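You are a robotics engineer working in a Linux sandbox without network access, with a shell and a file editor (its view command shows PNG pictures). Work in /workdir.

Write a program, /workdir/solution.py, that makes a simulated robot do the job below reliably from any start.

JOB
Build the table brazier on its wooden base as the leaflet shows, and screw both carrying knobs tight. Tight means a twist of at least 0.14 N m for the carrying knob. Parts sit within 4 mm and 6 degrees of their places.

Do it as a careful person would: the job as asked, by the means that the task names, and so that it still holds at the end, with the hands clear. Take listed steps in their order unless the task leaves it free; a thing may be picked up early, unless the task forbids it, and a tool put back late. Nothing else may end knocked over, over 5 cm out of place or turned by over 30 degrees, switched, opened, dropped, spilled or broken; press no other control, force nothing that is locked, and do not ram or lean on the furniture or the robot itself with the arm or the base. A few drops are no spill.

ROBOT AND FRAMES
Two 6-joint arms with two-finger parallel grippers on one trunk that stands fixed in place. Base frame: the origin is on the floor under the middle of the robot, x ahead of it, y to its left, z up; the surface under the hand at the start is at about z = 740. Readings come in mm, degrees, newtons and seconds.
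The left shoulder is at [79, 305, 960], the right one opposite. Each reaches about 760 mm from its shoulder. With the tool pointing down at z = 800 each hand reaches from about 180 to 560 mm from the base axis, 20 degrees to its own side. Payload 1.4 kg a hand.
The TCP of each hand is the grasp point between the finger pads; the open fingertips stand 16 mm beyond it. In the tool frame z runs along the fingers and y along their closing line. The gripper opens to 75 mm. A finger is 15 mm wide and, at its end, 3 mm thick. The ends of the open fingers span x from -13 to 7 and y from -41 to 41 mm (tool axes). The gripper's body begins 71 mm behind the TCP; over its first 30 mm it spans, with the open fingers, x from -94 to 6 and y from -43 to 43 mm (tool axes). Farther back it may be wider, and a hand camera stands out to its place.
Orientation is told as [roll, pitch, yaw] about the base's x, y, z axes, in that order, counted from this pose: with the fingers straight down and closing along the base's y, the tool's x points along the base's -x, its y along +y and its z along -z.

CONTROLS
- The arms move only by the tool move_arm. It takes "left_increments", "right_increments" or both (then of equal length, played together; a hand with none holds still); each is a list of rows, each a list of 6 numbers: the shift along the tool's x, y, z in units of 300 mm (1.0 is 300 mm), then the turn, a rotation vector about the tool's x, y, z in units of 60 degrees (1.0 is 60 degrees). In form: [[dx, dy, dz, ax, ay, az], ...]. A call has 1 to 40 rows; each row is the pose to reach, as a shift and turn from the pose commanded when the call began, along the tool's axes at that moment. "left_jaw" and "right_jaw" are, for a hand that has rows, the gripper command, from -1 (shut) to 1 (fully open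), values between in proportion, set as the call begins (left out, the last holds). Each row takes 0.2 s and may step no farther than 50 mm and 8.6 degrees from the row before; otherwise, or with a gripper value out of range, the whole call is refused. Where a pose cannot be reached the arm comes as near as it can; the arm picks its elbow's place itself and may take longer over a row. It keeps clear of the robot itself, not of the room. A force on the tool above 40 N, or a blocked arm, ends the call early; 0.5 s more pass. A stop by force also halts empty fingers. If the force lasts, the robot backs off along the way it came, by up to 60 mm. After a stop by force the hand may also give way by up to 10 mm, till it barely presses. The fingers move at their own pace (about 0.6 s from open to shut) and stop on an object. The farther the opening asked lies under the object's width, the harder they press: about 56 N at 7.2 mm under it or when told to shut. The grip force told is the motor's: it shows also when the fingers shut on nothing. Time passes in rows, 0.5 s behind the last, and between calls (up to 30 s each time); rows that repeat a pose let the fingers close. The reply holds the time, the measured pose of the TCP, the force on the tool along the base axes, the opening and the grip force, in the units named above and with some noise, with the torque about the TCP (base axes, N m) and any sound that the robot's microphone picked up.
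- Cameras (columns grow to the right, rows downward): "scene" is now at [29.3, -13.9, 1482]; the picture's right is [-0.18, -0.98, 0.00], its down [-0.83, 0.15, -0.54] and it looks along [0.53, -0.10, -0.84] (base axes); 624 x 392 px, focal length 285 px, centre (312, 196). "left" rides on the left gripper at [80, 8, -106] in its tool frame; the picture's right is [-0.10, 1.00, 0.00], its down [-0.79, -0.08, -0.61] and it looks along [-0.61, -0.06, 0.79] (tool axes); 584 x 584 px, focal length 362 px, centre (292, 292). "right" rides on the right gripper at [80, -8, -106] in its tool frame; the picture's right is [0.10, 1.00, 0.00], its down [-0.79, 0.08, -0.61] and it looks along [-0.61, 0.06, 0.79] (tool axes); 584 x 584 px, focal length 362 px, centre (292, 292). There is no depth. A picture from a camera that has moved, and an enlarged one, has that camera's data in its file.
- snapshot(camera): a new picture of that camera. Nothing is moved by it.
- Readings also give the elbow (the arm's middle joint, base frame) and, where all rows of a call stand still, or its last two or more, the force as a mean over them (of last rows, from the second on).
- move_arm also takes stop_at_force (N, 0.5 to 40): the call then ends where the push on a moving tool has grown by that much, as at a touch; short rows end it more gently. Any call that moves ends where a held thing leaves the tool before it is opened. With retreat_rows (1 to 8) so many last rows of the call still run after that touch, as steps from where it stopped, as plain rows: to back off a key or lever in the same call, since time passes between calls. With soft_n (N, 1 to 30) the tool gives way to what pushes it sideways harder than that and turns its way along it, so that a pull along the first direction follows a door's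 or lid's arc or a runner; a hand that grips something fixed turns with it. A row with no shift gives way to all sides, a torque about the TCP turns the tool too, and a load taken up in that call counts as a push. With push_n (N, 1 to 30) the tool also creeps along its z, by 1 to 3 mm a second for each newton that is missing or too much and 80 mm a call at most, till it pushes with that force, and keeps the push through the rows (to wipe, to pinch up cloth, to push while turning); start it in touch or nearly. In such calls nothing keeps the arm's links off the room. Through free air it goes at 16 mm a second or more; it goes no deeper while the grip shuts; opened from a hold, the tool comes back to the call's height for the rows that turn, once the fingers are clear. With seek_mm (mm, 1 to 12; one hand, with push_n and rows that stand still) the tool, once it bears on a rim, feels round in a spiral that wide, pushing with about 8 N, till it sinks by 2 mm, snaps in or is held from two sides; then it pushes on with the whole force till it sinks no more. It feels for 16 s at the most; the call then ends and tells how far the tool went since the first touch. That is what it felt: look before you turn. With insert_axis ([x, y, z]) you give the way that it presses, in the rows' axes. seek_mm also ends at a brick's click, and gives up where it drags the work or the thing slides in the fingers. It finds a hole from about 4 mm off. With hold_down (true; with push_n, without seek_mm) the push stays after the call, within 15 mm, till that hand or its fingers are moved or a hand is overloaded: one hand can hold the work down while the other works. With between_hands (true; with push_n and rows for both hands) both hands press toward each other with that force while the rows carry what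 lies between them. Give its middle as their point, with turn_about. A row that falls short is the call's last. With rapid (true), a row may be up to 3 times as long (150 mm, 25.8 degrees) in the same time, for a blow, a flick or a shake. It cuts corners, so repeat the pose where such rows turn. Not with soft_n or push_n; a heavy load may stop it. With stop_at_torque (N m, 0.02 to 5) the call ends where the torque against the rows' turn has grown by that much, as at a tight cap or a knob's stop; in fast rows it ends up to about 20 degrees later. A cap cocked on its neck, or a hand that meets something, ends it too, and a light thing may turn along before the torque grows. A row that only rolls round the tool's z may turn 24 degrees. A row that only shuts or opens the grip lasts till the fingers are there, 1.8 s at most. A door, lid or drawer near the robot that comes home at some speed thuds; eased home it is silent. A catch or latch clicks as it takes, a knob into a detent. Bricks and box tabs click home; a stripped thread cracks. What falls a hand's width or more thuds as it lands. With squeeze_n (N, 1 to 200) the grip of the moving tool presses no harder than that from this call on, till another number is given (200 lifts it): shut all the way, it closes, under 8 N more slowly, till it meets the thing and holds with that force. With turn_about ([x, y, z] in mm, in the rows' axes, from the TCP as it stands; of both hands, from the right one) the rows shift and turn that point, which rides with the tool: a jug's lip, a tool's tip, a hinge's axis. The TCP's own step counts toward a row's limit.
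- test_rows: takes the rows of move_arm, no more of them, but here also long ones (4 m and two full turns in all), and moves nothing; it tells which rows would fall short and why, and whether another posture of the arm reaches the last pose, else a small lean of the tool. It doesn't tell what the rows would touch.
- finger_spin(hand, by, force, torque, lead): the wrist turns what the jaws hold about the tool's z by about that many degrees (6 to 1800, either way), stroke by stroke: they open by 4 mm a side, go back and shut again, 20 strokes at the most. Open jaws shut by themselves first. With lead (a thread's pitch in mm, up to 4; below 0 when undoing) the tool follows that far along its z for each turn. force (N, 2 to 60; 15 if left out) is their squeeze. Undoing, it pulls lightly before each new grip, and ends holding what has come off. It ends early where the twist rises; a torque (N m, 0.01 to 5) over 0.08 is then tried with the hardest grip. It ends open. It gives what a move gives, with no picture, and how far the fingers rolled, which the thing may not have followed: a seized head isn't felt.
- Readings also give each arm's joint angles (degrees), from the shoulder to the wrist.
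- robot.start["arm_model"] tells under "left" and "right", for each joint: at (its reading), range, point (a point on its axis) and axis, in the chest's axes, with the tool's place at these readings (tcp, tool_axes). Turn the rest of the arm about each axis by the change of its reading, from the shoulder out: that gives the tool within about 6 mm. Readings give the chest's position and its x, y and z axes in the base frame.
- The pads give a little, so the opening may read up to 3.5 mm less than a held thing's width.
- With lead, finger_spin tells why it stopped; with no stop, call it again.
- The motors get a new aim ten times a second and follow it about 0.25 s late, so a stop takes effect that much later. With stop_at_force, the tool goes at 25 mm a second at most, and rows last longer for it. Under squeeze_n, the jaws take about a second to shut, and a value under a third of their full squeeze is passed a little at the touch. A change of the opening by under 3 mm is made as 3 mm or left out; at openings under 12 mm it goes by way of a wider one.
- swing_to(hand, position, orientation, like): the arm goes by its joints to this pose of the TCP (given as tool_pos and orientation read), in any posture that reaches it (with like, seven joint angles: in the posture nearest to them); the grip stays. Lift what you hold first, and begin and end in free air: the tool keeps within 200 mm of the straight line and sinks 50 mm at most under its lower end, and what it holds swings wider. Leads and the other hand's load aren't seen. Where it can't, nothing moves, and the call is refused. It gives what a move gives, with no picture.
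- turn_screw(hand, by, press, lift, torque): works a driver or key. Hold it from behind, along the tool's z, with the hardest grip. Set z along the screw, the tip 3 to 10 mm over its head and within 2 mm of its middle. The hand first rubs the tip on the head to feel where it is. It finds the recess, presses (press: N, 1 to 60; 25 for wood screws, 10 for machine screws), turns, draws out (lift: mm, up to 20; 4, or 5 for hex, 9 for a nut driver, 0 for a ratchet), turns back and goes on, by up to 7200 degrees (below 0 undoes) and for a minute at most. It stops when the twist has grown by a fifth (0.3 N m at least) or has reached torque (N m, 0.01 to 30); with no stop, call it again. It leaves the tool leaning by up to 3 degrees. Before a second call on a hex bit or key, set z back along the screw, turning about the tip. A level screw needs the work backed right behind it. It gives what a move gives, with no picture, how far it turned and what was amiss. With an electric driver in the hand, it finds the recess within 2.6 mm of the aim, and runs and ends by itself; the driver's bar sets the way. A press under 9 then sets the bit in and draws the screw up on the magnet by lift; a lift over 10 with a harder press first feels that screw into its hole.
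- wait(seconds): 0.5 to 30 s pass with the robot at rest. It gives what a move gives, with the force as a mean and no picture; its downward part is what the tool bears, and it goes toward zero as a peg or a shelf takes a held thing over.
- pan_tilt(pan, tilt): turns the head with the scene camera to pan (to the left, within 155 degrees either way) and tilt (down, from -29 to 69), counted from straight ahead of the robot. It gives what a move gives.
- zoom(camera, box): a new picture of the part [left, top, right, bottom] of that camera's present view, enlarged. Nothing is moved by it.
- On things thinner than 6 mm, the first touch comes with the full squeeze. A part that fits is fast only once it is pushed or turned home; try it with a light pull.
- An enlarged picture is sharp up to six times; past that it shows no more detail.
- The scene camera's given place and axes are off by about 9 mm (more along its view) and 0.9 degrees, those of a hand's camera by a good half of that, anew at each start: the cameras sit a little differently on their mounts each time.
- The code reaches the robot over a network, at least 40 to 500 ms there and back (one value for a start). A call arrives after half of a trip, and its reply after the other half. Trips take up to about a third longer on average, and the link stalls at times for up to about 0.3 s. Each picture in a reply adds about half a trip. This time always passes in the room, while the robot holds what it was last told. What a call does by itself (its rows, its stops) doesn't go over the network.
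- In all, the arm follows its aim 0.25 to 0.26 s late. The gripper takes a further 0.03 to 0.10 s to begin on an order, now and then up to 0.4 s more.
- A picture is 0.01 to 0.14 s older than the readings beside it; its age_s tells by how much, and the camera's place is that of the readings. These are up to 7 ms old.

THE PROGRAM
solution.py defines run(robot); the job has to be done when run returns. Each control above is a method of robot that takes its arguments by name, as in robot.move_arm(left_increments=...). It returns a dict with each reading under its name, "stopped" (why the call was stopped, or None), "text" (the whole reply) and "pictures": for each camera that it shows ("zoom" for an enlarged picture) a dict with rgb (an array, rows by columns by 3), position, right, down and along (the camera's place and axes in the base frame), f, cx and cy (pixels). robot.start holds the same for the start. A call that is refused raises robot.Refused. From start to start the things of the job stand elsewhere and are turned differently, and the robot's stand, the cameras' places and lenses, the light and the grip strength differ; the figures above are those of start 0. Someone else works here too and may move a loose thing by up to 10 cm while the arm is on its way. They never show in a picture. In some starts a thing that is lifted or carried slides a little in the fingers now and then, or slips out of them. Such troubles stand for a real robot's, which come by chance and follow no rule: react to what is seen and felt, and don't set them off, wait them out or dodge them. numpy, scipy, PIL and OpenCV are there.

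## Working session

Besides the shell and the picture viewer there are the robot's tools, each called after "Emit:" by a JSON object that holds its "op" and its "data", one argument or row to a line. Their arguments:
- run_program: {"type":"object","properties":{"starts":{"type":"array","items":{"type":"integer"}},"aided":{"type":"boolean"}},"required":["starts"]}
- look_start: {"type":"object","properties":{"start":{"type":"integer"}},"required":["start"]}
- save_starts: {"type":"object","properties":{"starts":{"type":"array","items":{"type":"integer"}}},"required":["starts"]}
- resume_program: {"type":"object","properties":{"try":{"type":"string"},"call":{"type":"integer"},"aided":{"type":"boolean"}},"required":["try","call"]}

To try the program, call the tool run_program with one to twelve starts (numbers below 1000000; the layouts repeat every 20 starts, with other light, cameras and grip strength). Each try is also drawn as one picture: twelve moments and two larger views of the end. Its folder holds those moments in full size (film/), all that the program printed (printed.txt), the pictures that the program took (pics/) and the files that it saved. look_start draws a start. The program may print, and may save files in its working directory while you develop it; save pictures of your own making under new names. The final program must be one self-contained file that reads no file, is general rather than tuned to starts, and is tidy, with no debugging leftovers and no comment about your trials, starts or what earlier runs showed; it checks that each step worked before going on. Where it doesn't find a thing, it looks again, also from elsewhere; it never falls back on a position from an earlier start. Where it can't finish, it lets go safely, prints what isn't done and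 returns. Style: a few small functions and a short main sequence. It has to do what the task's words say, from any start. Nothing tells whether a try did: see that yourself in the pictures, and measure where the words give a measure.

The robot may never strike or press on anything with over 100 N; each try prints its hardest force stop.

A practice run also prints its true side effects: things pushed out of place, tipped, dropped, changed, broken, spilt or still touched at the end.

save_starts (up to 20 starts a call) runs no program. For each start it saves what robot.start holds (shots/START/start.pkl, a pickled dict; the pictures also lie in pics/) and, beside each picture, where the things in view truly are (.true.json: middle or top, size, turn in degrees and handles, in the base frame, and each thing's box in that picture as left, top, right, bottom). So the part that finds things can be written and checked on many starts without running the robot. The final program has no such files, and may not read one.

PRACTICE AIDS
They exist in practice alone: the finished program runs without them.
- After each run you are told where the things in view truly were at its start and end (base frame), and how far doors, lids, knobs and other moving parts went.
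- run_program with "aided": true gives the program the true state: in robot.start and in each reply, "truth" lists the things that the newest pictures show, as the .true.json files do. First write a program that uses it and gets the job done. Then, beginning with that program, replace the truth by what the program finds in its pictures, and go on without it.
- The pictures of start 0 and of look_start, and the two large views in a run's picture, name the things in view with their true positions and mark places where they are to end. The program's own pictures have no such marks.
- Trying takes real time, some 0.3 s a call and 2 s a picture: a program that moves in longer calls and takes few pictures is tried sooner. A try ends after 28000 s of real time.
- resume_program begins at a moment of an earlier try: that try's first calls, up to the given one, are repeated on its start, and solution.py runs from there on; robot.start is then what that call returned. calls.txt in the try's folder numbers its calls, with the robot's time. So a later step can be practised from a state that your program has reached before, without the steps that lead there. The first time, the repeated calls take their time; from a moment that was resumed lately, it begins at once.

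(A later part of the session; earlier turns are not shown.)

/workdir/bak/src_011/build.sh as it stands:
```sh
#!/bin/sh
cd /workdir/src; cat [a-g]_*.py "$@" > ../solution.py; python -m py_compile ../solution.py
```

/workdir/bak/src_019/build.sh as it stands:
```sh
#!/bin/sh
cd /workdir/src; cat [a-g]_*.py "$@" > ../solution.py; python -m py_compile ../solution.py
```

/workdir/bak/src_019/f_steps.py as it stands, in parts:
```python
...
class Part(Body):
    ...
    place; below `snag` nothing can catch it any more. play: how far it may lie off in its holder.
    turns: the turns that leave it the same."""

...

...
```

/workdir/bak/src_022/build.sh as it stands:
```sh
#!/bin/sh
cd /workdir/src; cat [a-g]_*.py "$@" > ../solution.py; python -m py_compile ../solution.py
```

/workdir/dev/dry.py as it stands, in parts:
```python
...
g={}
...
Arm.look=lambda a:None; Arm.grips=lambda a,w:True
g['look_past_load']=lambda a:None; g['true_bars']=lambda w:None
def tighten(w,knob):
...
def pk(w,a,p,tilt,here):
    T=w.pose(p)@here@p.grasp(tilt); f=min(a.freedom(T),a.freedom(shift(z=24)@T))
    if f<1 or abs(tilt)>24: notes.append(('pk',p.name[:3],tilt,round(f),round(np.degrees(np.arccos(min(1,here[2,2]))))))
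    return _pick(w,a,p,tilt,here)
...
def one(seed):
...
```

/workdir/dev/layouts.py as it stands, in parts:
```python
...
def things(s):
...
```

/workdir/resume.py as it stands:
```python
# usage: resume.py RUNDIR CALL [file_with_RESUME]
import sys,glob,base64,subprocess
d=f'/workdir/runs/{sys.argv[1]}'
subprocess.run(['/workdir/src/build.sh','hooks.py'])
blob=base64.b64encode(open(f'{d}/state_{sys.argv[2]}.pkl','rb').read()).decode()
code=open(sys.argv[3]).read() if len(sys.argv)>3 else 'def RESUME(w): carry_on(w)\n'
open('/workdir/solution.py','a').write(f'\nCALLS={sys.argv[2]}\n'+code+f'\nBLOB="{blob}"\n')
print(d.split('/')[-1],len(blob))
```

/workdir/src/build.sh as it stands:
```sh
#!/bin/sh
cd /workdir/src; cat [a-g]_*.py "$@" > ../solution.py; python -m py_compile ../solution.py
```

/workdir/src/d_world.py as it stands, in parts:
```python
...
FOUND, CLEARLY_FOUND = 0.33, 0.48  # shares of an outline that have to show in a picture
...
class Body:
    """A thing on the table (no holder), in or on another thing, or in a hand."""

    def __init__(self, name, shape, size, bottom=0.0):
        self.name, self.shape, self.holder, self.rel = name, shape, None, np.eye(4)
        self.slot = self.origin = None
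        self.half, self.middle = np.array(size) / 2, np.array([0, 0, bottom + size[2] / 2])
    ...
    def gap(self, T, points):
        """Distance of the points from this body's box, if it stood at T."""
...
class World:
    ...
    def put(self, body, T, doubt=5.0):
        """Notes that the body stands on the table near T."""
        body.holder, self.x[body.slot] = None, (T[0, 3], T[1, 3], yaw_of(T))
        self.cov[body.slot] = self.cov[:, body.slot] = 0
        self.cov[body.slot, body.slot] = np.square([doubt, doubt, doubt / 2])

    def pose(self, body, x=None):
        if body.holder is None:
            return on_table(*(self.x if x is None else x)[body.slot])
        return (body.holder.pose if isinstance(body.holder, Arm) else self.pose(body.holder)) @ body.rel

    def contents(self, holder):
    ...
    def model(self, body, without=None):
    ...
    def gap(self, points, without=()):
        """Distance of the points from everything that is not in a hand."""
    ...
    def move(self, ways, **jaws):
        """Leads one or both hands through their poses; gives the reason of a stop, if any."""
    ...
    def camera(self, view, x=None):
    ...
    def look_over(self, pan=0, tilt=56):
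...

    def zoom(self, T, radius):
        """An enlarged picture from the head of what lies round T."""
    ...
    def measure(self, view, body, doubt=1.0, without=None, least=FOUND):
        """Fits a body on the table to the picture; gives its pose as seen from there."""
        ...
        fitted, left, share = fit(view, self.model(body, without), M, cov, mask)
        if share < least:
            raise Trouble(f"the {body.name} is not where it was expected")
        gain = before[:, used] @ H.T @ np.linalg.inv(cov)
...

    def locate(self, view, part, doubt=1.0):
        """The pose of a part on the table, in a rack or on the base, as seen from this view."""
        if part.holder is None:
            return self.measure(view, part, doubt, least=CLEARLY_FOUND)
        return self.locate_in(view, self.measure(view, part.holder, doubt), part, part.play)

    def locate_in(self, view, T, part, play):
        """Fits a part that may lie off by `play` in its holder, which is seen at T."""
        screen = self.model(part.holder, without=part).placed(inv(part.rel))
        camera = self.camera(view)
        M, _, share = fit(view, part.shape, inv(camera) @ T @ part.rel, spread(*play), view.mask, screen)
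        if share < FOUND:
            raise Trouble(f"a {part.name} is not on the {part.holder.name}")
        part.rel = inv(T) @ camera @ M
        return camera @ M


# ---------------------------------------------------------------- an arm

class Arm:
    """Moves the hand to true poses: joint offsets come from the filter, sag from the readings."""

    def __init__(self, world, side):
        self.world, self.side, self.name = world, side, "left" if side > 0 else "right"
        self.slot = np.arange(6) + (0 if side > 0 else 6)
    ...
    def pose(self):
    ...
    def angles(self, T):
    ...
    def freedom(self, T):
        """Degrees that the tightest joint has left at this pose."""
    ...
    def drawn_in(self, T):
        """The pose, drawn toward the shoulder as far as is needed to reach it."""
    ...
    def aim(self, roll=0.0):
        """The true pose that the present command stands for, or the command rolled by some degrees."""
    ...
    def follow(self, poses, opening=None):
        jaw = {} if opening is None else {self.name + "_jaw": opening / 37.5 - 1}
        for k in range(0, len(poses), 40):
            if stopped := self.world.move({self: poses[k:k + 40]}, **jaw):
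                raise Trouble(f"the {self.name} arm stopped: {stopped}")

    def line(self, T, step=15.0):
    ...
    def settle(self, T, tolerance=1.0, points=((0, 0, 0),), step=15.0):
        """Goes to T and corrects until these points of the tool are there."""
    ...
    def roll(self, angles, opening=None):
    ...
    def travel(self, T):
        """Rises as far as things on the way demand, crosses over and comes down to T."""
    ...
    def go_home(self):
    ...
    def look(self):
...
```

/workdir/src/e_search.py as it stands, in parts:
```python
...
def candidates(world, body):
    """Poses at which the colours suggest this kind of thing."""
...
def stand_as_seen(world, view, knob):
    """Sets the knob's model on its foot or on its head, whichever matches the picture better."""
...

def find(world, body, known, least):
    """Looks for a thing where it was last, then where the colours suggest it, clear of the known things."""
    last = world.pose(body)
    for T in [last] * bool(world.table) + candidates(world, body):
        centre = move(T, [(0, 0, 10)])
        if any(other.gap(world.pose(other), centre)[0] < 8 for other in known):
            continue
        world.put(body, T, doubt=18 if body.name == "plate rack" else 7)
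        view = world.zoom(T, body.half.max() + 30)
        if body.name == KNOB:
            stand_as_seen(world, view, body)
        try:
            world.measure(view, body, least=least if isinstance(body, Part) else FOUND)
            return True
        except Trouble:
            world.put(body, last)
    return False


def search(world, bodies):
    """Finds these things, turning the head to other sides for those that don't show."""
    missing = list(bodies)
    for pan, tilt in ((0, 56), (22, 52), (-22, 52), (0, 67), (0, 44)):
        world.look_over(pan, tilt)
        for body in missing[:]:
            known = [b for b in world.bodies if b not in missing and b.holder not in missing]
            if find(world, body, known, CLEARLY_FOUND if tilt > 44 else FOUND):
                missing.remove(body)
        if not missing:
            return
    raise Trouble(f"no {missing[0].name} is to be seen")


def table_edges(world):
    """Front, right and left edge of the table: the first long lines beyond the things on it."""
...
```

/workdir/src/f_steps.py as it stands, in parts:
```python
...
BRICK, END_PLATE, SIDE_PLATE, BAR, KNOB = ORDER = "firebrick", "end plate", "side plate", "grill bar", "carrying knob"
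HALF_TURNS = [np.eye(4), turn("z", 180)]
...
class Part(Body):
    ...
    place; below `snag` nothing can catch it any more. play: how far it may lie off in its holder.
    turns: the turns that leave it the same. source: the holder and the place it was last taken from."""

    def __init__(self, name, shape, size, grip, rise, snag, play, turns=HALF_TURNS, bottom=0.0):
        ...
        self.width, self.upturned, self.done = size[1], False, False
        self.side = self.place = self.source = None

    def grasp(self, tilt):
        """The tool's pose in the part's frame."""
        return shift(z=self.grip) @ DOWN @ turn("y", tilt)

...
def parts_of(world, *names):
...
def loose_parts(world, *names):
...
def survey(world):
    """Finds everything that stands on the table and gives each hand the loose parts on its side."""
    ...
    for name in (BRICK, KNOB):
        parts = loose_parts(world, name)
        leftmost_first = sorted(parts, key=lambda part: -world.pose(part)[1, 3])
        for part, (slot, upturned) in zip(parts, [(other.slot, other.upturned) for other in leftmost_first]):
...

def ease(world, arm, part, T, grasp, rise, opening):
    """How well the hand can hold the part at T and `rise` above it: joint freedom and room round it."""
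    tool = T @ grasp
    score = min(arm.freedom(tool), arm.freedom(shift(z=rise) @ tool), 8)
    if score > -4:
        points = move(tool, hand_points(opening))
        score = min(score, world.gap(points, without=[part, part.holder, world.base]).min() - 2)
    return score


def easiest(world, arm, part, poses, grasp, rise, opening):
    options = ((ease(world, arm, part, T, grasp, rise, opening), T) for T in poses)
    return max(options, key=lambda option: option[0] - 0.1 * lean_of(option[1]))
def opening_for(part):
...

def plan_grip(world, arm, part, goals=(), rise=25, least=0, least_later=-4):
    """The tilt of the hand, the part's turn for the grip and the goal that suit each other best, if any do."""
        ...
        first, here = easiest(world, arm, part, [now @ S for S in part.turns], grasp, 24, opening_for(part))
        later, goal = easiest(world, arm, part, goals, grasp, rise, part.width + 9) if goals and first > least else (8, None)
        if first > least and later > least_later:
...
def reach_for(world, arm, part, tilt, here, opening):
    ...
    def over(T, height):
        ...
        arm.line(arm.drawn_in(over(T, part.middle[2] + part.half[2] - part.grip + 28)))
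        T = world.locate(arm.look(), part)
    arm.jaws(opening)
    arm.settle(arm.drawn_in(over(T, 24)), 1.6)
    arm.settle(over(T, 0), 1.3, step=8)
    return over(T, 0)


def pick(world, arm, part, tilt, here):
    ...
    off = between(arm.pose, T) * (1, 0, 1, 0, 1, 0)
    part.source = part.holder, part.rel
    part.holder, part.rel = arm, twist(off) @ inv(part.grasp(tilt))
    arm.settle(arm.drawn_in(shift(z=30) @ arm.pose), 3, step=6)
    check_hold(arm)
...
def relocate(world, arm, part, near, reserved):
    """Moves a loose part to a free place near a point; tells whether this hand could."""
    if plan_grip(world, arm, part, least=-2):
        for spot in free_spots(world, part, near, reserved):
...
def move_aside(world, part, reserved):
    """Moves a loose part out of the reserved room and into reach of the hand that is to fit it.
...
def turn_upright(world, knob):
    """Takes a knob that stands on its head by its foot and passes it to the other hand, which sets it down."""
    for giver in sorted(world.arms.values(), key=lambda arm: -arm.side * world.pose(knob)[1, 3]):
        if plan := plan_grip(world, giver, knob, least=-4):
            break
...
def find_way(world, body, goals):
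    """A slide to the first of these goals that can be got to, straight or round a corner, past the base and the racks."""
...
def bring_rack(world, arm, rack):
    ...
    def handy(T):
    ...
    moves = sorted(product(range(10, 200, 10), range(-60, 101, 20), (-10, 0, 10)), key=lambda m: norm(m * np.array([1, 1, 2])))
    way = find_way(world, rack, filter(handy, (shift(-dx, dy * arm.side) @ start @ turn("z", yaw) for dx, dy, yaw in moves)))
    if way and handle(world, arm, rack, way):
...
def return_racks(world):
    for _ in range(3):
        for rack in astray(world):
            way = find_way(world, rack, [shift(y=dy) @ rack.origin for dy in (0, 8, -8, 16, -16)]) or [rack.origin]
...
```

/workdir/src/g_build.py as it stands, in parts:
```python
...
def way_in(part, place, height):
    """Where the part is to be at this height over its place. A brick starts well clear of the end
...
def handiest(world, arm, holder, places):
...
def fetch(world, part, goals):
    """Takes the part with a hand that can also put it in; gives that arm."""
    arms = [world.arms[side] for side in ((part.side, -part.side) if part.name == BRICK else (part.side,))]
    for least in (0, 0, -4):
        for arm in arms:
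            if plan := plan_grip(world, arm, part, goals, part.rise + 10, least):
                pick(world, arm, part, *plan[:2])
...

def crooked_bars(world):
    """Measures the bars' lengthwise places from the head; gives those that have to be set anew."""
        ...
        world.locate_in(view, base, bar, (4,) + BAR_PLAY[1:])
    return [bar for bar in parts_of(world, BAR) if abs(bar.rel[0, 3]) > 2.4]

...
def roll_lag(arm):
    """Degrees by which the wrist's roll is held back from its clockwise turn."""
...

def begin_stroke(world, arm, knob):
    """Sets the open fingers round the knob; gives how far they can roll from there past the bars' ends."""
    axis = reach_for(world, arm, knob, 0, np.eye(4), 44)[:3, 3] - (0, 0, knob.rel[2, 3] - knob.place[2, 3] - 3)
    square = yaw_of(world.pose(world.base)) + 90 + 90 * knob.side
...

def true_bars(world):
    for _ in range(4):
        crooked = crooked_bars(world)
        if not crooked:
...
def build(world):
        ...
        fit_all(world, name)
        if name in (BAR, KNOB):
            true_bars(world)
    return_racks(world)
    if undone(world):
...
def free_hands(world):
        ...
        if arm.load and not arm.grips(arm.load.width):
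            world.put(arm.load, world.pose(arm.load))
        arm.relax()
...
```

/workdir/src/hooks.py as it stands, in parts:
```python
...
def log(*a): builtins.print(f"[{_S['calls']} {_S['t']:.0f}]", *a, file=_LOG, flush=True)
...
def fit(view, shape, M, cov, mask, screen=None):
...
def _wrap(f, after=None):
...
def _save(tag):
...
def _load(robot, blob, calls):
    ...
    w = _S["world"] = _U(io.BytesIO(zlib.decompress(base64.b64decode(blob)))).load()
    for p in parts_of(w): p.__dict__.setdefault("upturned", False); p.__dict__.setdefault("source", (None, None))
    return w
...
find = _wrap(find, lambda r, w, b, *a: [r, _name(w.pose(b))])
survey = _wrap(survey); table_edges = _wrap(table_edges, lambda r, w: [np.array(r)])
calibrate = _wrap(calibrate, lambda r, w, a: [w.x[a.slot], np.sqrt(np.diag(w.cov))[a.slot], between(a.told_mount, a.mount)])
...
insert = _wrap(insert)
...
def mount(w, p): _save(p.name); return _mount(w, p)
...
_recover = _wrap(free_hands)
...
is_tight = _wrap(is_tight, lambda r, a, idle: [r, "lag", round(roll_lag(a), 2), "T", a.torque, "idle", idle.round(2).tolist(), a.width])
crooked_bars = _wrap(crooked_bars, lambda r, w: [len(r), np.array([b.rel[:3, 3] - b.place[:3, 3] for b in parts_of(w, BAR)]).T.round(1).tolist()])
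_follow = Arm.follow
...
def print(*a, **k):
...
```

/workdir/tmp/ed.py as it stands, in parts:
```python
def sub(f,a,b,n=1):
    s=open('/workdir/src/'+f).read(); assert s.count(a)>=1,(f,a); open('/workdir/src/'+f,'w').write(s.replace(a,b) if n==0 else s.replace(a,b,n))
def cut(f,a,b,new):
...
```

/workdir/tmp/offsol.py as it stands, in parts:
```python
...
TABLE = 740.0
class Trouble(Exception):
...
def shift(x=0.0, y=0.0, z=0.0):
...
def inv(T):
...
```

```bash
cd /workdir; python - <<'E'
import sys; sys.path.insert(0,'tmp')
from ed import *
# bridging
sub('d_world.py','''        for k in range(0, len(poses), 40):
            if stopped := self.world.move({self: poses[k:k + 40]}, **jaw):
                raise Trouble(f"the {self.name} arm stopped: {stopped}")
''','''        if stopped := self.world.move({self: poses[:40]}, **jaw):
            raise Trouble(f"the {self.name} arm stopped: {stopped}")
        if poses[40:]:
            self.follow(steps(self.aim(), poses[40], 30) + poses[41:])
''')
# tightness
cut('g_build.py','''    for _ in range(3):
        arm.roll([3 + idle''','''

def begin_stroke''','''    held = 0
    for _ in range(12):
        arm.roll([3 + idle[0] - roll_lag(arm)] * 2)
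        held += roll_lag(arm) > idle[0] + 2 and arm.torque > idle[1] + 0.2
        if held == 2 or roll_lag(arm) < idle[0] + 0.9:
            break
    return held == 2
''')
# margins
cut('f_steps.py','def ease(','def easiest','''def ease(world, arm, part, T, grasp, rise, opening):
    """How well the hand can hold the part at T and `rise` above it, by the joints' freedom and the room
    round it. Above 0 it is comfortable, below -6 impossible."""
    tool = T @ grasp
    score = min(arm.freedom(tool), arm.freedom(shift(z=rise) @ tool), 10) - 4
    if score > -6:
        points = move(tool, hand_points(opening))
        score = min(score, world.gap(points, without=[part, part.holder, world.base]).min() - 2)
    return score


''')
sub('f_steps.py','rise=25, least=0, least_later=-4):','rise=25, least=0, least_later=0):')
sub('f_steps.py','if goals and first > least else (8, None)','if goals and first > least else (6, None)')
sub('g_build.py','''    for least in (0, 0, -4):
        for arm in arms:
            if plan := plan_grip(world, arm, part, goals, part.rise + 10, least):''','''    for least in (0, 0, -3, -6):
        for arm in arms:
            if plan := plan_grip(world, arm, part, goals, part.rise + 10, least, max(least - 2, -6)):''')
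sub('f_steps.py','least=-2','least=-4',0)
sub('f_steps.py','plan_grip(world, giver, knob, least=-4)','plan_grip(world, giver, knob, least=-6)')
# second look at a bar on the base
sub('f_steps.py','''    arm.settle(arm.drawn_in(over(T, 24)), 1.6)
''','''    arm.settle(arm.drawn_in(over(T, 24)), 1.6)
    if part.holder is world.base:
        T = world.measure(arm.look(), world.base) @ part.rel
''')
sub('g_build.py','def crooked_bars(world):','def crooked_bars(world, tolerance):')
sub('g_build.py','abs(bar.rel[0, 3]) > 2.4]','abs(bar.rel[0, 3]) > tolerance]')
sub('g_build.py','def true_bars(world):','def true_bars(world, tolerance):')
sub('g_build.py','crooked = crooked_bars(world)','crooked = crooked_bars(world, tolerance)')
sub('g_build.py','''        if name in (BAR, KNOB):
            true_bars(world)
''','''        if name in (BAR, KNOB):
            true_bars(world, 3.3 if any(knob.holder for knob in parts_of(world, KNOB)) else 2.4)
''')
sub('hooks.py','lambda r, w: [len(r)','lambda r, w, t: [len(r)')
E
sed -i 's/if f<1 or abs(tilt)>24/if f<4 or abs(tilt)>24/; s/if f<0: notes.append((.in./if f<3: notes.append(("in"/; s/lambda w:None$/lambda w,t:None/' dev/dry.py; W=260 python dev/dry.py 0 20 | sed 's/(SLIDE, base[^)]*)[^)]*)/B/; s/(SLIDE, plate rack/(PR/g; s/(SLIDE, bar rack/(BR/g'
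```

```text
0 ok moved 5 10s B (pk, end, -32, 44, 0) (PR, 1, [-20.0, 0.0], [10], 1) (stroke, 27)
1 ok moved 3 9s B (PR, 1, [-60.0, 0.0], [10], 1) (in, gri, 2) (PR, 1, [60.0, 0.0], [10], 0)
2 ok moved 3 9s B (BR, 1, [-10.0, 0.0], [10], 5) (stroke, 24)
3 ok moved 4 10s B (in, gri, 2)
4 ok moved 4 11s B (PR, 1, [-50.0, 0.0], [10], 1) (BR, 1, [-10.0, 0.0], [10], 5) (BR, 1, [-10.0, 0.0], [10], 4) (stroke, 26) (PR, 1, [50.0, 0.0], [10
5 ok moved 3 9s B (PR, 1, [-110.0, -60.0], [20], 3) (BR, 1, [-10.0, 0.0], [10], 5) (PR, 1, [110.0, 60.0], [10], 0)
6 ok moved 2 9s B (PR, 1, [-130.0, -20.0], [20], 3) (BR, 1, [-10.0, 0.0], [10], 5) (PR, 1, [130.0, 20.0], [10], 0)
7 ok moved 4 11s B (PR, 2, [-70.0, 60.0], [10], 1) (BR, 1, [-10.0, 0.0], [10], 5) (PR, 2, [70.0, -60.0], [10], 0)
8 ok moved 4 9s B (in, gri, 2)
9 ok moved 3 10s B (PR, 1, [-90.0, 0.0], [10], 2) (BR, 1, [-10.0, 0.0], [10], 5) (PR, 1, [90.0, 0.0], [10], 0)
10 ok moved 3 9s B (PR, 1, [-80.0, 0.0], [10], 2) (in, gri, 2) (PR, 1, [80.0, 0.0], [10], 0)
11 ok moved 4 10s B (PR, 1, [-20.0, 0.0], [10], 1) (stroke, 27)
12 ok moved 4 9s B (PR, 1, [-30.0, 0.0], [10], 1) (in, gri, 2) (PR, 1, [30.0, -0.0], [10], 0)
13 ok moved 2 9s B (PR, 1, [-80.0, -40.0], [10], 2) (BR, 1, [-10.0, 0.0], [10], 5) (PR, 1, [80.0, 40.0], [10], 0)
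14 ok moved 3 9s B (PR, 1, [-80.0, 0.0], [10], 2) (BR, 1, [-10.0, 0.0], [10], 5) (PR, 1, [80.0, -0.0], [10], 0)
15 ok moved 3 9s B (stroke, 22)
16 ok moved 4 9s B (PR, 1, [-30.0, 20.0], [10], 1) (in, gri, 2) (PR, 1, [30.0, -20.0], [10], 0)
17 ok moved 4 10s B (PR, 1, [-90.0, 0.0], [10], 2) (BR, 1, [-10.0, 0.0], [10], 5) (PR, 1, [90.0, -0.0], [10], 0)
18 ok moved 3 9s B
19 ok moved 4 10s B (PR, 1, [-120.0, 60.0], [10], 2) (in, gri, 2) (PR, 1, [120.0, -60.0], [10], 0)
```

```bash
cd /workdir; cat > tmp/d1.py <<'E'
import sys; sys.argv=['x']; sys.path.insert(0,'dev')
import dry; from dry import *
_pg=g['plan_grip']
def pg(w,a,p,goals=(),rise=25,least=0,least_later=0):
    r=_pg(w,a,p,goals,rise,least,least_later)
    if p.name in(BAR,SIDE_PLATE) and goals:
        out=[]
        for tilt in range(-24,17,8):
            gr=p.grasp(tilt)
            f,_=easiest(w,a,p,[w.pose(p)@S for S in p.turns],gr,24,opening_for(p)); l,T=easiest(w,a,p,goals,gr,rise,p.width+9)
            out.append(f'{tilt}:{f:.0f}/{l:.0f}')
        print(p.name,least,r and r[0],*out, a.angles(goals[1]@p.grasp(0)))
    return r
g['plan_grip']=pg
one(2)
E
python tmp/d1.py
```

```text
side plate 0 -16 -24:6/6 -16:6/6 -8:6/3 0:6/-6 8:6/-3 16:6/-1 [ -31.   45.   62.   72.   -0. -119.]
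side plate 0 8 -24:6/6 -16:0/6 -8:-4/6 0:5/6 8:6/6 16:6/-1 [ -43.   21.  102.   57.   -0. -131.]
grill bar 0 -16 -24:6/-1 -16:6/-0 -8:6/-1 0:6/-17 8:6/-15 16:6/-13 [ 45.  76.   0. 104.  -0. -43.]
grill bar 0 None -24:6/-2 -16:6/-2 -8:6/-2 0:6/-10 8:6/-17 16:6/-15 [ 47.  64.  24.  93.  -0. -41.]
grill bar 0 None -24:6/-2 -16:6/-2 -8:6/-2 0:6/-10 8:6/-17 16:6/-15 [ 47.  64.  24.  93.  -0. -41.]
grill bar -3 -8 -24:6/-2 -16:6/-2 -8:6/-2 0:6/-10 8:6/-17 16:6/-15 [ 47.  64.  24.  93.  -0. -41.]
grill bar 0 0 -24:6/-2 -16:6/-2 -8:6/-2 0:6/-2 8:6/-19 16:6/-17 [ 49.  57.  36.  87.  -0. -39.]
grill bar 0 0 -24:6/-2 -16:6/-2 -8:6/-2 0:6/-2 8:6/-5 16:6/-19 [ 51.  53.  45.  83.  -0. -37.]
grill bar 0 0 -24:6/-2 -16:6/-2 -8:6/-2 0:6/-2 8:6/-2 16:6/-22 [ 54.  49.  52.  80.  -0. -34.]
grill bar 0 0 -24:6/-2 -16:6/-2 -8:6/-2 0:6/-2 8:6/-2 16:6/-11 [ 56.  45.  58.  77.  -0. -32.]
```

```bash
cd /workdir; python - <<'E'
import sys; sys.path.insert(0,'tmp')
from ed import *
sub('f_steps.py','rise, part.width + 9) if goals','rise, part.width + 3) if goals')
sub('f_steps.py','''    way = find_way(world, rack, filter(handy''','''    way = not handy(start) and find_way(world, rack, filter(handy''')
# visibility and slipped parts
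cut('e_search.py','def find(world','def search','''def find(world, body, known, least):
    """Looks for a thing where it was last, then where the colours suggest it, clear of the known things."""
    last = world.pose(body)
    for T in [last] * bool(world.table) + candidates(world, body):
        centre = move(T, [(0, 0, 10)])
        if any(other.gap(world.pose(other), centre)[0] < 8 for other in known) or not world.in_sight(body, T):
            continue
        world.put(body, T, doubt=18 if body.name == "plate rack" else 7)
        view = world.zoom(T, body.half.max() + 30)
        if body.name == KNOB:
            stand_as_seen(world, view, body)
        with suppress(Trouble):
            world.measure(view, body, least=least if isinstance(body, Part) else FOUND)
            return True
        world.put(body, last)
    return False


def find_seated(world, part):
    """Looks for a part that has left the fingers in the place it came from and in the one it was meant for."""
    for holder, place in part.source, (world.base, part.place):
        if holder:
            view = world.zoom(world.pose(holder) @ place, 150)
            part.holder, part.rel = holder, place
            with suppress(Trouble):
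                world.locate_in(view, world.measure(view, holder, without=part), part, (4,) + part.play[1:], 0.42)
                return True
    part.holder = None
    return False


''')
sub('e_search.py','''            if find(world, body, known, CLEARLY_FOUND if tilt > 44 else FOUND):''','''            if body.source and find_seated(world, body) or find(world, body, known, CLEARLY_FOUND if tilt > 44 else FOUND):''')
sub('d_world.py','self.slot = self.origin = None','self.slot = self.origin = self.source = None')
sub('e_search.py','self.side = self.place = self.source = None','self.side = self.place = None')
sub('d_world.py','def locate_in(self, view, T, part, play):','def locate_in(self, view, T, part, play, least=FOUND):')
sub('d_world.py','''        if share < FOUND:
            raise Trouble(f"a {part.name} is not on''','''        if share < least:
            raise Trouble(f"a {part.name} is not on''')
sub('d_world.py','''    def zoom(self, T, radius):''','''    def in_sight(self, body, T):
        """Whether the head would see the greater part of a body at T."""
        view = self.overview
        return view.mask[pixel(view.mask, view.project(move(inv(self.camera(view)) @ T, body.points)))].mean() < 0.4

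    def zoom(self, T, radius):''')
E
W=260 python dev/dry.py 0 20 | sed 's/(SLIDE, base[^)]*)[^)]*)/B/; s/(SLIDE, plate rack/(PR/g; s/(SLIDE, bar rack/(BR/g' | grep -c BR; W=260 python dev/dry.py 20 60 | sed 's/(SLIDE, base[^)]*)[^)]*)/B/; s/(SLIDE, plate rack[^)]*)/P/g; s/(SLIDE, bar rack/(BR/g; s/(stroke, [0-9]*)//g'
```

```text
0
20 ok moved 6 10s B (pk, end, -32, 47, 0) P P
21 ok moved 3 9s B P P
22 ok moved 3 8s B 
23 ok moved 4 9s B
24 ok moved 4 9s B P  P
25 ok moved 3 8s B P P
26 ok moved 2 8s B P P
27 ok moved 5 10s B P P
28 ok moved 4 9s B
29 ok moved 3 9s B P P
30 ok moved 4 9s B P P
31 ok moved 4 10s B P 
32 ok moved 5 10s B P P
33 ok moved 3 9s B P P
34 ok moved 4 9s B P P
35 ok moved 3 8s B 
36 ok moved 4 9s B P P
37 ok moved 5 10s B P P
38 ok moved 3 9s B
39 ok moved 4 9s B (pk, end, -32, 14, 0) P P
40 ok moved 5 10s B (pk, end, -32, 46, 0) P  P
41 ok moved 5 10s B P P
42 ok moved 3 8s B 
43 ok moved 4 9s B
44 ok moved 3 8s B P  P
45 ok moved 4 9s B P P
46 ok moved 4 9s B (pk, end, -32, 12, 0) P P
47 ok moved 6 10s B P P
48 ok moved 4 9s B P P
49 ok moved 5 9s B P P
50 ok moved 4 9s B P P
51 ok moved 4 9s B P  P
52 ok moved 4 9s B P P
53 ok moved 2 8s B P P
54 ok moved 4 10s B (pk, end, -32, 15, 0) P P
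55 ok moved 3 9s B 
56 ok moved 4 9s B P P
57 ok moved 5 10s B P P
58 ok moved 4 9s B 
59 ok moved 5 9s B (pk, end, -32, 5, 0) P PTraceback (most recent call last):
  File "<stdin>", line 40, in <module>
  File "/workdir/tmp/ed.py", line 2, in sub
    s=open('/workdir/src/'+f).read(); assert s.count(a)>=1,(f,a); open('/workdir/src/'+f,'w').write(s.replace(a,b) if n==0 else s.replace(a,b,n))
                                             ^^^^^^^^^^^^^
AssertionError: ('e_search.py', 'self.side = self.place = self.source = None')
```

```bash
cd /workdir; python - <<'E'
import sys; sys.path.insert(0,'tmp')
from ed import *
sub('f_steps.py','self.side = self.place = self.source = None','self.side = self.place = None')
sub('d_world.py','def locate_in(self, view, T, part, play):','def locate_in(self, view, T, part, play, least=FOUND):')
sub('d_world.py','''        if share < FOUND:
            raise Trouble(f"a {part.name} is not on''','''        if share < least:
            raise Trouble(f"a {part.name} is not on''')
sub('d_world.py','''    def zoom(self, T, radius):''','''    def in_sight(self, body, T):
        """Whether the head would see the greater part of a body at T."""
        view = self.overview
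        return view.mask[pixel(view.mask, view.project(move(inv(self.camera(view)) @ T, body.points)))].mean() < 0.4

    def zoom(self, T, radius):''')
sub('e_search.py','''part.play[1:], 0.42)
''','''part.play[1:], 0.42)
                part.done = holder is world.base and part.name != KNOB
''')
sub('hooks.py','survey = _wrap(survey);','find_seated = _wrap(find_seated, lambda r, w, b: [r]); survey = _wrap(survey);')
E
sed -n '/def search/,/raise Trouble/p' src/e_search.py; grep -n "in_sight" src/*.py
```

```text
def search(world, bodies):
    """Finds these things, turning the head to other sides for those that don't show."""
    missing = list(bodies)
    for pan, tilt in ((0, 56), (22, 52), (-22, 52), (0, 67), (0, 44)):
        world.look_over(pan, tilt)
        for body in missing[:]:
            known = [b for b in world.bodies if b not in missing and b.holder not in missing]
            if body.source and find_seated(world, body) or find(world, body, known, CLEARLY_FOUND if tilt > 44 else FOUND):
                missing.remove(body)
        if not missing:
            return
    raise Trouble(f"no {missing[0].name} is to be seen")
src/d_world.py:95:    def in_sight(self, body, T):
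src/e_search.py:71:        if any(other.gap(world.pose(other), centre)[0] < 8 for other in known) or not world.in_sight(body, T):
```

```bash
cd /workdir; cat > tmp/drop.py <<'E'
def drop_on_way(w, part, f):
    places = [part.place @ S for S in HALF_TURNS[:1 if part.name == KNOB else 2]]
    arm = fetch(w, part, [w.pose(w.base) @ place for place in places])
    place = handiest(w, arm, w.base, places)
    got = []; real = arm.follow
    arm.follow = lambda poses, opening=None: got.extend(poses)
    arm.travel(w.pose(w.base) @ way_in(part, place, part.rise + 18) @ inv(part.rel))
    del arm.follow
    k = int(f * (len(got) - 2))
    if k: arm.follow(got[:k])
    at = (arm.pose @ part.rel)[:3, 3]
    with suppress(Trouble): arm.follow(got[k:k + 3], arm.width + 8)
    log("DROPPED", part.name, f, "of", len(got), "rows at", at)
    return arm
def show(w, name):
    w.look_over()
    for t in _S["truth"]:
        if name in t["name"]: log("TRUE", t["name"], t["centre"], t["yaw"], t.get("tilt"))
E
cat tmp/drop.py > tmp/r3.py; cat >> tmp/r3.py <<'E'
def RESUME(w):
    for bar, f in zip(parts_of(w, BAR), (0.6, 0.0, 0.8, 0.2, 0.4, 1.0)):
        arm = drop_on_way(w, bar, f)
        w.put(bar, on_table(900, 0, 0))
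        arm.go_home(); show(w, "bar")
E
python resume.py 022_start52 432 tmp/r3.py
```

```text
022_start52 194888
```

Emit:
{"op": "resume_program", "data": {
  "try": "022_start52",
  "call": 432,
  "aided": true
}}

```text
start 52: the program ran to its end; ended at 917 s after 90 calls; force stops 0; side effects: none; picture: runs/025_start52/film.png
truly, at the start (base frame, mm): brazier base middle [519.0, -24.0, 763.0], turned -91.0 degrees; firebrick middle [335.0, 277.0, 751.0], turned 107.0 degrees; firebrick middle [328.0, 116.0, 751.0], turned -120.0 degrees; firebrick middle [315.0, -229.0, 751.0], turned 110.0 degrees; firebrick middle [363.0, -403.0, 751.0], turned -51.0 degrees; notched end plate middle [475.0, 358.0, 792.0], turned -111.0 degrees; side plate middle [561.0, 326.0, 781.0], turned -111.0 degrees; notched end plate middle [518.0, 342.0, 792.0], turned -111.0 degrees; side plate middle [604.0, 310.0, 781.0], turned -111.0 degrees; grill bar middle [459.0, -368.0, 767.0], turned -83.0 degrees; grill bar middle [499.0, -363.0, 767.0], turned -83.0 degrees; grill bar middle [538.0, -358.0, 767.0], turned -83.0 degrees; grill bar middle [578.0, -353.0, 767.0], turned -83.0 degrees; grill bar middle [618.0, -348.0, 767.0], turned -83.0 degrees; grill bar middle [658.0, -343.0, 767.0], turned -83.0 degrees; carrying knob middle [349.0, -47.0, 758.0], turned 32.0 degrees
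truly, at the end (base frame, mm): brazier base middle [373.0, 36.0, 763.0], turned -88.0 degrees; firebrick middle [405.0, 89.0, 775.0], turned 92.0 degrees; firebrick middle [336.0, 86.0, 775.0], turned -88.0 degrees; firebrick middle [409.0, -15.0, 775.0], turned -87.0 degrees; firebrick middle [341.0, -16.0, 775.0], turned 92.0 degrees; notched end plate middle [378.0, -71.0, 806.0], turned -178.0 degrees; side plate middle [447.0, 38.0, 805.0], turned 92.0 degrees; notched end plate middle [369.0, 141.0, 806.0], turned 2.0 degrees; side plate middle [300.0, 33.0, 805.0], turned -88.0 degrees; grill bar middle [475.0, -142.0, 745.0], turned 17.0 degrees; grill bar middle [500.0, -362.0, 767.0], turned -83.0 degrees; grill bar middle [547.0, -25.0, 795.0], turned 20.0 degrees; grill bar middle [567.0, -331.0, 772.0], turned -83.0 degrees; grill bar middle [620.0, -347.0, 767.0], turned -83.0 degrees; grill bar middle [659.0, -342.0, 767.0], turned -83.0 degrees; carrying knob middle [331.0, 488.0, 758.0], turned 33.0 degrees
Traceback (most recent call last):
  File "solution.py", line 1660, in drop_on_way
    if k: arm.follow(got[:k])
          ~~~~~~~~~~^^^^^^^^^
  File "solution.py", line 1636, in _fo
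    _follow(self, poses, opening)
    ~~~~~~~^^^^^^^^^^^^^^^^^^^^^^
  File "solution.py", line 670, in follow
    raise Trouble(f"the {self.name} arm stopped: {stopped}")
<run_path>.Trouble: the right arm stopped: stopped in row 1 (right hand): the held thing left the tool; the commanded pose is now the measured one
```

```bash
cd /workdir; R=runs/$(ls runs | tail -1); echo $R; grep "DROP\|TRUE\|TEXT\|STOP\|Error" $R/log.txt | awk '!s[substr($0,index($0,"]"))]++' | cut -c1-140
```

```text
runs/025_start52
[447 776] DROPPED grill bar 0.6 of 47 rows at [ 472.9 -148.2  884.3]
[450 783] TRUE grill bar [475.0, -142.0, 745.0] 17.0 10
[450 783] TRUE grill bar [499.0, -363.0, 767.0] -83.0 9
[450 783] TRUE grill bar [538.0, -358.0, 767.0] -83.0 9
[450 783] TRUE grill bar [578.0, -353.0, 767.0] -83.0 9
[450 783] TRUE grill bar [618.0, -348.0, 767.0] -83.0 9
[450 783] TRUE grill bar [658.0, -343.0, 767.0] -83.0 9
[465 808] DROPPED grill bar 0.0 of 41 rows at [ 489.3 -369.7  796.3]
[468 816] TRUE grill bar [499.0, -362.0, 767.0] -83.0 11
[484 847] DROPPED grill bar 0.8 of 35 rows at [431.9 -51.2 886.1]
[487 855] TRUE grill bar [547.0, -25.0, 795.0] 20.0 112
[487 855] TRUE grill bar [578.0, -353.0, 767.0] -83.0 10
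[487 855] TRUE grill bar [618.0, -348.0, 767.0] -83.0 10
[487 855] TRUE grill bar [658.0, -343.0, 767.0] -83.0 10
[505 883] TEXT heard: thud
[505 883] DROPPED grill bar 0.2 of 26 rows at [ 563.1 -339.7  885.4]
[508 893] TRUE grill bar [567.0, -331.0, 772.0] -83.0 11
[508 893] TRUE grill bar [618.0, -348.0, 767.0] -83.0 11
[508 893] TRUE grill bar [658.0, -343.0, 767.0] -83.0 11
[522 917] STOP stopped in row 1 (right hand): the held thing left the tool; the commanded pose is now the measured one
```

```bash
cd /workdir; cat tmp/drop.py > tmp/r3.py; cat >> tmp/r3.py <<'E'
def RESUME(w):
    P = parts_of(w, END_PLATE, SIDE_PLATE); K = parts_of(w, KNOB); B = parts_of(w, BRICK)
    for part, f in ((B[0], 0.7), (B[2], 0.6), (B[1], 0.9), (K[0], 0.3), (K[1], 0.5), (P[0], 0.5), (P[1], 0.0), (P[2], 0.15)):
        try:
            arm = drop_on_way(w, part, f)
            w.put(part, on_table(900, 0, 0))
            arm.go_home(); show(w, part.name.split()[-1])
        except Trouble as e:
            log("TRUE trouble", e); _recover(w)
E
python resume.py 022_start52 142 tmp/r3.py
```

```text
022_start52 192320
```

Emit:
{"op": "resume_program", "data": {
  "try": "022_start52",
  "call": 142,
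  "aided": true
}}

```text
start 52: the program ran to its end; ended at 538 s after 137 calls; force stops 0; side effects: grill knob0 on the floor; picture: runs/026_start52/film.png
truly, at the start (base frame, mm): brazier base middle [519.0, -24.0, 763.0], turned -91.0 degrees; firebrick middle [335.0, 277.0, 751.0], turned 107.0 degrees; firebrick middle [328.0, 116.0, 751.0], turned -120.0 degrees; firebrick middle [315.0, -229.0, 751.0], turned 110.0 degrees; firebrick middle [363.0, -403.0, 751.0], turned -51.0 degrees; notched end plate middle [475.0, 358.0, 792.0], turned -111.0 degrees; side plate middle [561.0, 326.0, 781.0], turned -111.0 degrees; notched end plate middle [518.0, 342.0, 792.0], turned -111.0 degrees; side plate middle [604.0, 310.0, 781.0], turned -111.0 degrees; grill bar middle [459.0, -368.0, 767.0], turned -83.0 degrees; grill bar middle [499.0, -363.0, 767.0], turned -83.0 degrees; grill bar middle [538.0, -358.0, 767.0], turned -83.0 degrees; grill bar middle [578.0, -353.0, 767.0], turned -83.0 degrees; grill bar middle [618.0, -348.0, 767.0], turned -83.0 degrees; grill bar middle [658.0, -343.0, 767.0], turned -83.0 degrees; carrying knob middle [349.0, -47.0, 758.0], turned 32.0 degrees
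truly, at the end (base frame, mm): brazier base middle [373.0, 36.0, 763.0], turned -88.0 degrees; firebrick middle [400.0, 170.0, 789.0], turned 90.0 degrees; firebrick middle [350.0, 107.0, 791.0], turned -61.0 degrees; firebrick middle [391.0, -149.0, 767.0], turned -161.0 degrees; firebrick middle [363.0, -403.0, 751.0], turned -51.0 degrees; notched end plate middle [495.0, 160.0, 791.0], turned -136.0 degrees; side plate middle [563.0, 325.0, 781.0], turned -111.0 degrees; notched end plate middle [547.0, 333.0, 798.0], turned -111.0 degrees; side plate middle [605.0, 309.0, 781.0], turned -110.0 degrees; grill bar middle [459.0, -368.0, 767.0], turned -83.0 degrees; grill bar middle [499.0, -363.0, 767.0], turned -83.0 degrees; grill bar middle [538.0, -358.0, 767.0], turned -83.0 degrees; grill bar middle [578.0, -353.0, 767.0], turned -83.0 degrees; grill bar middle [618.0, -348.0, 767.0], turned -83.0 degrees; grill bar middle [658.0, -343.0, 767.0], turned -83.0 degrees; carrying knob middle [290.0, -286.0, 758.0], turned -130.0 degrees
```

```bash
cd /workdir; R=runs/$(ls runs | tail -1); echo $R; grep "DROP\|TRUE\|TEXT\|STOP\|Error" $R/log.txt | awk '!s[substr($0,index($0,"]"))]++' | cut -c1-140; python - <<'E'
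import glob
from PIL import Image
f=sorted(glob.glob(sorted(glob.glob('/workdir/runs/*'))[-1]+'/pics/*scene.png'))[-1]
Image.open(f).crop((100,90,540,310)).resize((1100,550),Image.LANCZOS).save('/workdir/tmp/a.png')
E
```

```text
runs/026_start52
[157 307] DROPPED firebrick 0.7 of 21 rows at [398.7 148.7 793.6]
[160 315] TRUE firebrick [401.0, 164.0, 791.0] 94.0 25
[160 315] TRUE firebrick [325.0, 401.0, 751.0] 1.0 0
[160 315] TRUE firebrick [315.0, -229.0, 751.0] 110.0 0
[160 315] TRUE firebrick [363.0, -403.0, 751.0] -51.0 0
[173 342] DROPPED firebrick 0.6 of 47 rows at [ 378.3 -128.7  795.2]
[176 349] TRUE firebrick [391.0, -149.0, 767.0] -161.0 25
[192 373] DROPPED firebrick 0.9 of 22 rows at [353.1 113.6 816.6]
[195 380] TRUE firebrick [402.0, 168.0, 790.0] 93.0 23
[195 380] TRUE firebrick [350.0, 107.0, 791.0] -61.0 13
[210 401] TEXT heard: thud
[210 401] DROPPED carrying knob 0.3 of 31 rows at [355.1 406.8 777.5]
[213 407] TRUE carrying knob [165.0, 423.0, 93.0] 68.0 98
[230 432] DROPPED carrying knob 0.5 of 35 rows at [ 347.2 -307.7  782.7]
[248 466] DROPPED end plate 0.5 of 27 rows at [492.8 166.2 860.7]
[251 475] TRUE notched end plate [493.0, 163.0, 790.0] -137.0 34
[251 475] TRUE side plate [560.0, 326.0, 781.0] -111.0 4
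[251 475] TRUE notched end plate [518.0, 342.0, 792.0] -111.0 0
[251 475] TRUE side plate [604.0, 310.0, 781.0] -110.0 0
[267 502] DROPPED end plate 0.0 of 26 rows at [519.7 337.3 774.4]
[270 511] TRUE notched end plate [495.0, 160.0, 791.0] -136.0 30
[270 511] TRUE side plate [563.0, 325.0, 781.0] -111.0 2
[270 511] TRUE notched end plate [547.0, 333.0, 798.0] -111.0 47
[270 511] TRUE side plate [605.0, 309.0, 781.0] -110.0 0
[273 522] TRUE trouble the plate rack is not where it was expected
```

View /workdir/tmp/a.png

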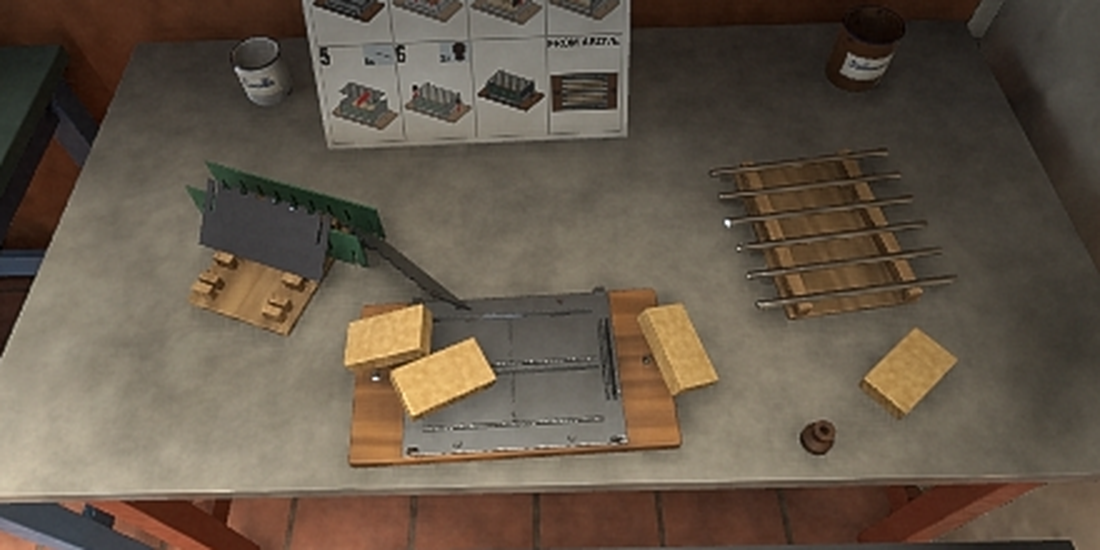

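```bash
cd /workdir; python - <<'E'
import sys; sys.path.insert(0,'tmp')
from ed import *
sub('d_world.py','''    """A thing on the table (no holder), in or on another thing, or in a hand."""''','''    """A thing on the table (no holder), in or on another thing, or in a hand. origin: where it stood
    before it was slid. source: the holder and the place it was taken from. fallen: the covariance of
    its pose, if it lies anyhow."""''')
sub('d_world.py','self.slot = self.origin = self.source = None','self.slot = self.origin = self.source = self.fallen = None')
sub('d_world.py','''        body.holder, self.x[body.slot] = None, (T[0, 3], T[1, 3], yaw_of(T))
''','''        body.holder, body.rel, body.fallen = None, np.eye(4), None
        self.x[body.slot] = T[0, 3], T[1, 3], yaw_of(T)
''')
sub('d_world.py','''    def pose(self, body, x=None):
        if body.holder is None:
            return on_table(*(self.x if x is None else x)[body.slot])
''','''    def lay(self, part, T, cov=spread(20, 20, 20, 9, 9, 9)):
        """Notes that the part has come away from what held it and lies anyhow near T."""
        if isinstance(part.holder, Body):
            part.source = part.holder, part.rel
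        self.put(part, T)
        part.rel, part.fallen, part.done = inv(self.pose(part)) @ T, cov, False

    def pose(self, body, x=None):
        if body.holder is None:
            return on_table(*(self.x if x is None else x)[body.slot]) @ body.rel
''')
cut('d_world.py','    def locate(self','''

# ---------------------------------------------------------------- an arm''','''    def locate(self, view, part, doubt=1.0):
        """The pose of a part on the table, in a rack or on the base, as seen from this view."""
        if part.holder:
            return self.locate_in(view, self.measure(view, part.holder, doubt), part, part.play)
        if part.fallen is None:
            return self.measure(view, part, doubt, least=CLEARLY_FOUND)
        camera, cov = self.camera(view), part.fallen + spread(3, 3, 3, 1, 1, 1)
        M, left, share = fit(view, part.shape, inv(camera) @ self.pose(part), cov, view.mask)
        if share < FOUND:
            raise Trouble(f"a fallen {part.name} is not where it was expected")
        self.lay(part, camera @ M, left)
        return camera @ M

    def locate_in(self, view, T, part, play, least=FOUND):
        """Fits a part that may lie off by `play` in its holder, which is seen at T."""
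        holder, camera = part.holder, self.camera(view)
        screen = self.model(holder, without=part).placed(inv(part.rel))
        M, _, share = fit(view, part.shape, inv(camera) @ T @ part.rel, spread(*play), view.mask, screen)
        if share < least:
            self.lay(part, T @ part.rel)
            raise Trouble(f"a {part.name} is not on the {holder.name}")
        part.rel = inv(T) @ camera @ M
        return camera @ M
''')
cut('e_search.py','def find_seated','def table_edges','''def find_seated(world, part):
    """Looks for a lost part in the place it came from and in the one it was meant for."""
    last, source = world.pose(part), part.source
    for holder, place in source, (world.base, part.place):
        if holder:
            view = world.zoom(world.pose(holder) @ place, 150)
            with suppress(Trouble):
                T = world.measure(view, holder)
                part.holder, part.rel = holder, place
                world.locate_in(view, T, part, (4,) + part.play[1:], least=0.42)
                part.fallen, part.done = None, holder is world.base and part.name != KNOB
                return True
    world.lay(part, last)
    part.source = source
    return False


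def find_fallen(world, part):
    """Fits a lost part from many poses below the place where it was lost, leaving out the edges of known things."""
    last = world.pose(part)
    view = world.zoom(last @ pose(part.middle), part.half[0] + 110)
    camera, mask = world.camera(view), view.mask.copy()
    for body in world.contents(None):
        if body is not part:
            for uv in Outline(view, world.model(body), inv(camera) @ world.pose(body), view.mask, None).uv:
                cv2.circle(mask, np.int32(uv.round()), 2, 1, -1)

    def unexplained(M, share):
        shown, whole = (Outline(view, part.shape, M, m, None).weight.sum() for m in (mask, 0 * mask))
        return share * np.sqrt(shown / (whole + 1))

    rng, fits = np.random.default_rng(len(world.x) + int(last[0, 3] * 100)), []
    for _ in range(40):
        angles = rng.normal(size=3) * ({BAR: 0, BRICK: 15}.get(part.name, 35), 12, 10)
        centre = on_table(*move(last, part.middle)[:2], yaw_of(last)) @ shift(z=rng.uniform(5, last[2, 3] - TABLE + 25))
        guess = inv(camera) @ centre @ twist(np.r_[0, 0, 0, angles]) @ pose(-part.middle)
        M, left, share = fit(view, part.shape, guess, spread(25, 25, 15, 0.1 if part.name == BAR else 7, 7, 6), mask)
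        fits.append((unexplained(M, share), camera @ M, left))
    share, T, left = max(fits, key=lambda result: result[0])
    if share > 0.4:
        world.lay(part, T, left + spread(3, 3, 3, 1, 1, 1))
    return share > 0.4


def find_any(world, body, known, least):
    if body.fallen is not None and (find_seated(world, body) or body.name != KNOB and find_fallen(world, body)):
        return True
    return body.name not in (END_PLATE, SIDE_PLATE, BAR) and find(world, body, known, least)


def search(world, bodies):
    """Finds these things, turning the head to other sides for those that don't show."""
    missing = list(bodies)
    for pan, tilt in ((0, 56), (22, 52), (-22, 52), (0, 67), (0, 44)):
        world.look_over(pan, tilt)
        for body in missing[:]:
            known = [b for b in world.bodies if b not in missing and b.holder not in missing]
            if find_any(world, body, known, CLEARLY_FOUND if tilt > 44 else FOUND):
                missing.remove(body)
        if not missing:
            return
    raise Trouble(f"no {missing[0].name} is to be seen")


''')
sub('e_search.py','''    last = world.pose(body)
    for T in [last] * bool''','''    last, fallen = world.pose(body), body.fallen
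    for T in [on_table(*world.x[body.slot])] * bool''')
sub('e_search.py','''        world.put(body, last)
    return False''','''        world.put(body, last)
    if fallen is not None:
        world.lay(body, last)
    return False''')
sub('f_steps.py','''    turns: the turns that leave it the same. source: the holder and the place it was last taken from."""''','''    turns: the turns that leave it the same."""''')
sub('f_steps.py','''        """The tool's pose in the part's frame."""
        return shift(z=self.grip) @''','''        """The tool's pose in the part's frame. A fallen bar is taken with the fingertips."""
        return shift(z=9 if self.name == BAR and self.fallen is not None else self.grip) @''')
sub('f_steps.py','''world.base]).min() - 2)''','''world.base]).min() - 2,
                    points[:, 2].min() - TABLE + 8)''')
sub('f_steps.py','''    part.source = part.holder, part.rel
    part.holder, part.rel = arm, twist(off) @ inv(part.grasp(tilt))
''','''    if part.fallen is None:
        part.source = part.holder, part.rel
    part.holder, part.rel, part.fallen = arm, twist(off) @ inv(part.grasp(tilt)), None
''')
sub('f_steps.py','''        parts = loose_parts(world, name)
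''','''        parts = [part for part in loose_parts(world, name) if part.fallen is None]
''')
sub('g_build.py','''    arms = [world.arms[side] for side in ((part.side, -part.side) if part.name == BRICK else (part.side,))]
''','''    either = part.holder is None and part.name != KNOB
    arms = [world.arms[side] for side in (part.side, -part.side)[:1 + either]]
''')
sub('g_build.py','''        if part.holder is None:
            move_aside(world, part, [])
        elif part.holder is not world.base:
''','''        if part.holder is None and part.name in (BRICK, KNOB):
            move_aside(world, part, [])
        elif part.holder not in (None, world.base):
''')
sub('g_build.py','''    try:
        world.locate(arm.look(), part)
    except Trouble:
        world.put(part, world.pose(part))
        raise
''','''    world.locate(arm.look(), part)
''')
sub('g_build.py','world.put(arm.load, world.pose(arm.load))','world.lay(arm.load, world.pose(arm.load))')
sub('hooks.py','find_seated = _wrap(','find_fallen = _wrap(find_fallen, lambda r, w, b: [r, move(w.pose(b), b.middle), yaw_of(w.pose(b)), lean_of(w.pose(b))]); find_seated = _wrap(')
sub('hooks.py','''    for p in parts_of(w): p.__dict__.setdefault("upturned", False); p.__dict__.setdefault("source", (None, None))''','''    for p in w.bodies:
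        if "fallen" not in p.__dict__:
            p.fallen = None; p.__dict__.setdefault("source", None)
            if p.holder is None: p.rel = np.eye(4)''')
E
cat >> tmp/drop.py <<'E'
def trial(w, part, f):
    arm = drop_on_way(w, part, f)
    for k in range(3):
        try:
            _save("trial"); _recover(w); show(w, part.name.split()[-1]); survey(w)
            for knob in loose_parts(w, KNOB):
                if knob.upturned: turn_upright(w, knob)
            if not part.done: mount(w, part)
            part.done = True; log("RECOVERED", k); return
        except Trouble as e: log("SETBACK", e)
    raise Trouble("gave up")
E
cat tmp/drop.py > tmp/r3.py; cat >> tmp/r3.py <<'E'
def RESUME(w):
    P = parts_of(w, END_PLATE, SIDE_PLATE); B = parts_of(w, BRICK)
    for part, f in ((B[0], 0.7), (B[1], 0.9), (B[2], 0.6), (B[3], 0.95), (P[0], 0.0), (P[1], 0.0)):
        trial(w, part, f)
E
python resume.py 022_start52 142 tmp/r3.py
```

```text
022_start52 192320
```

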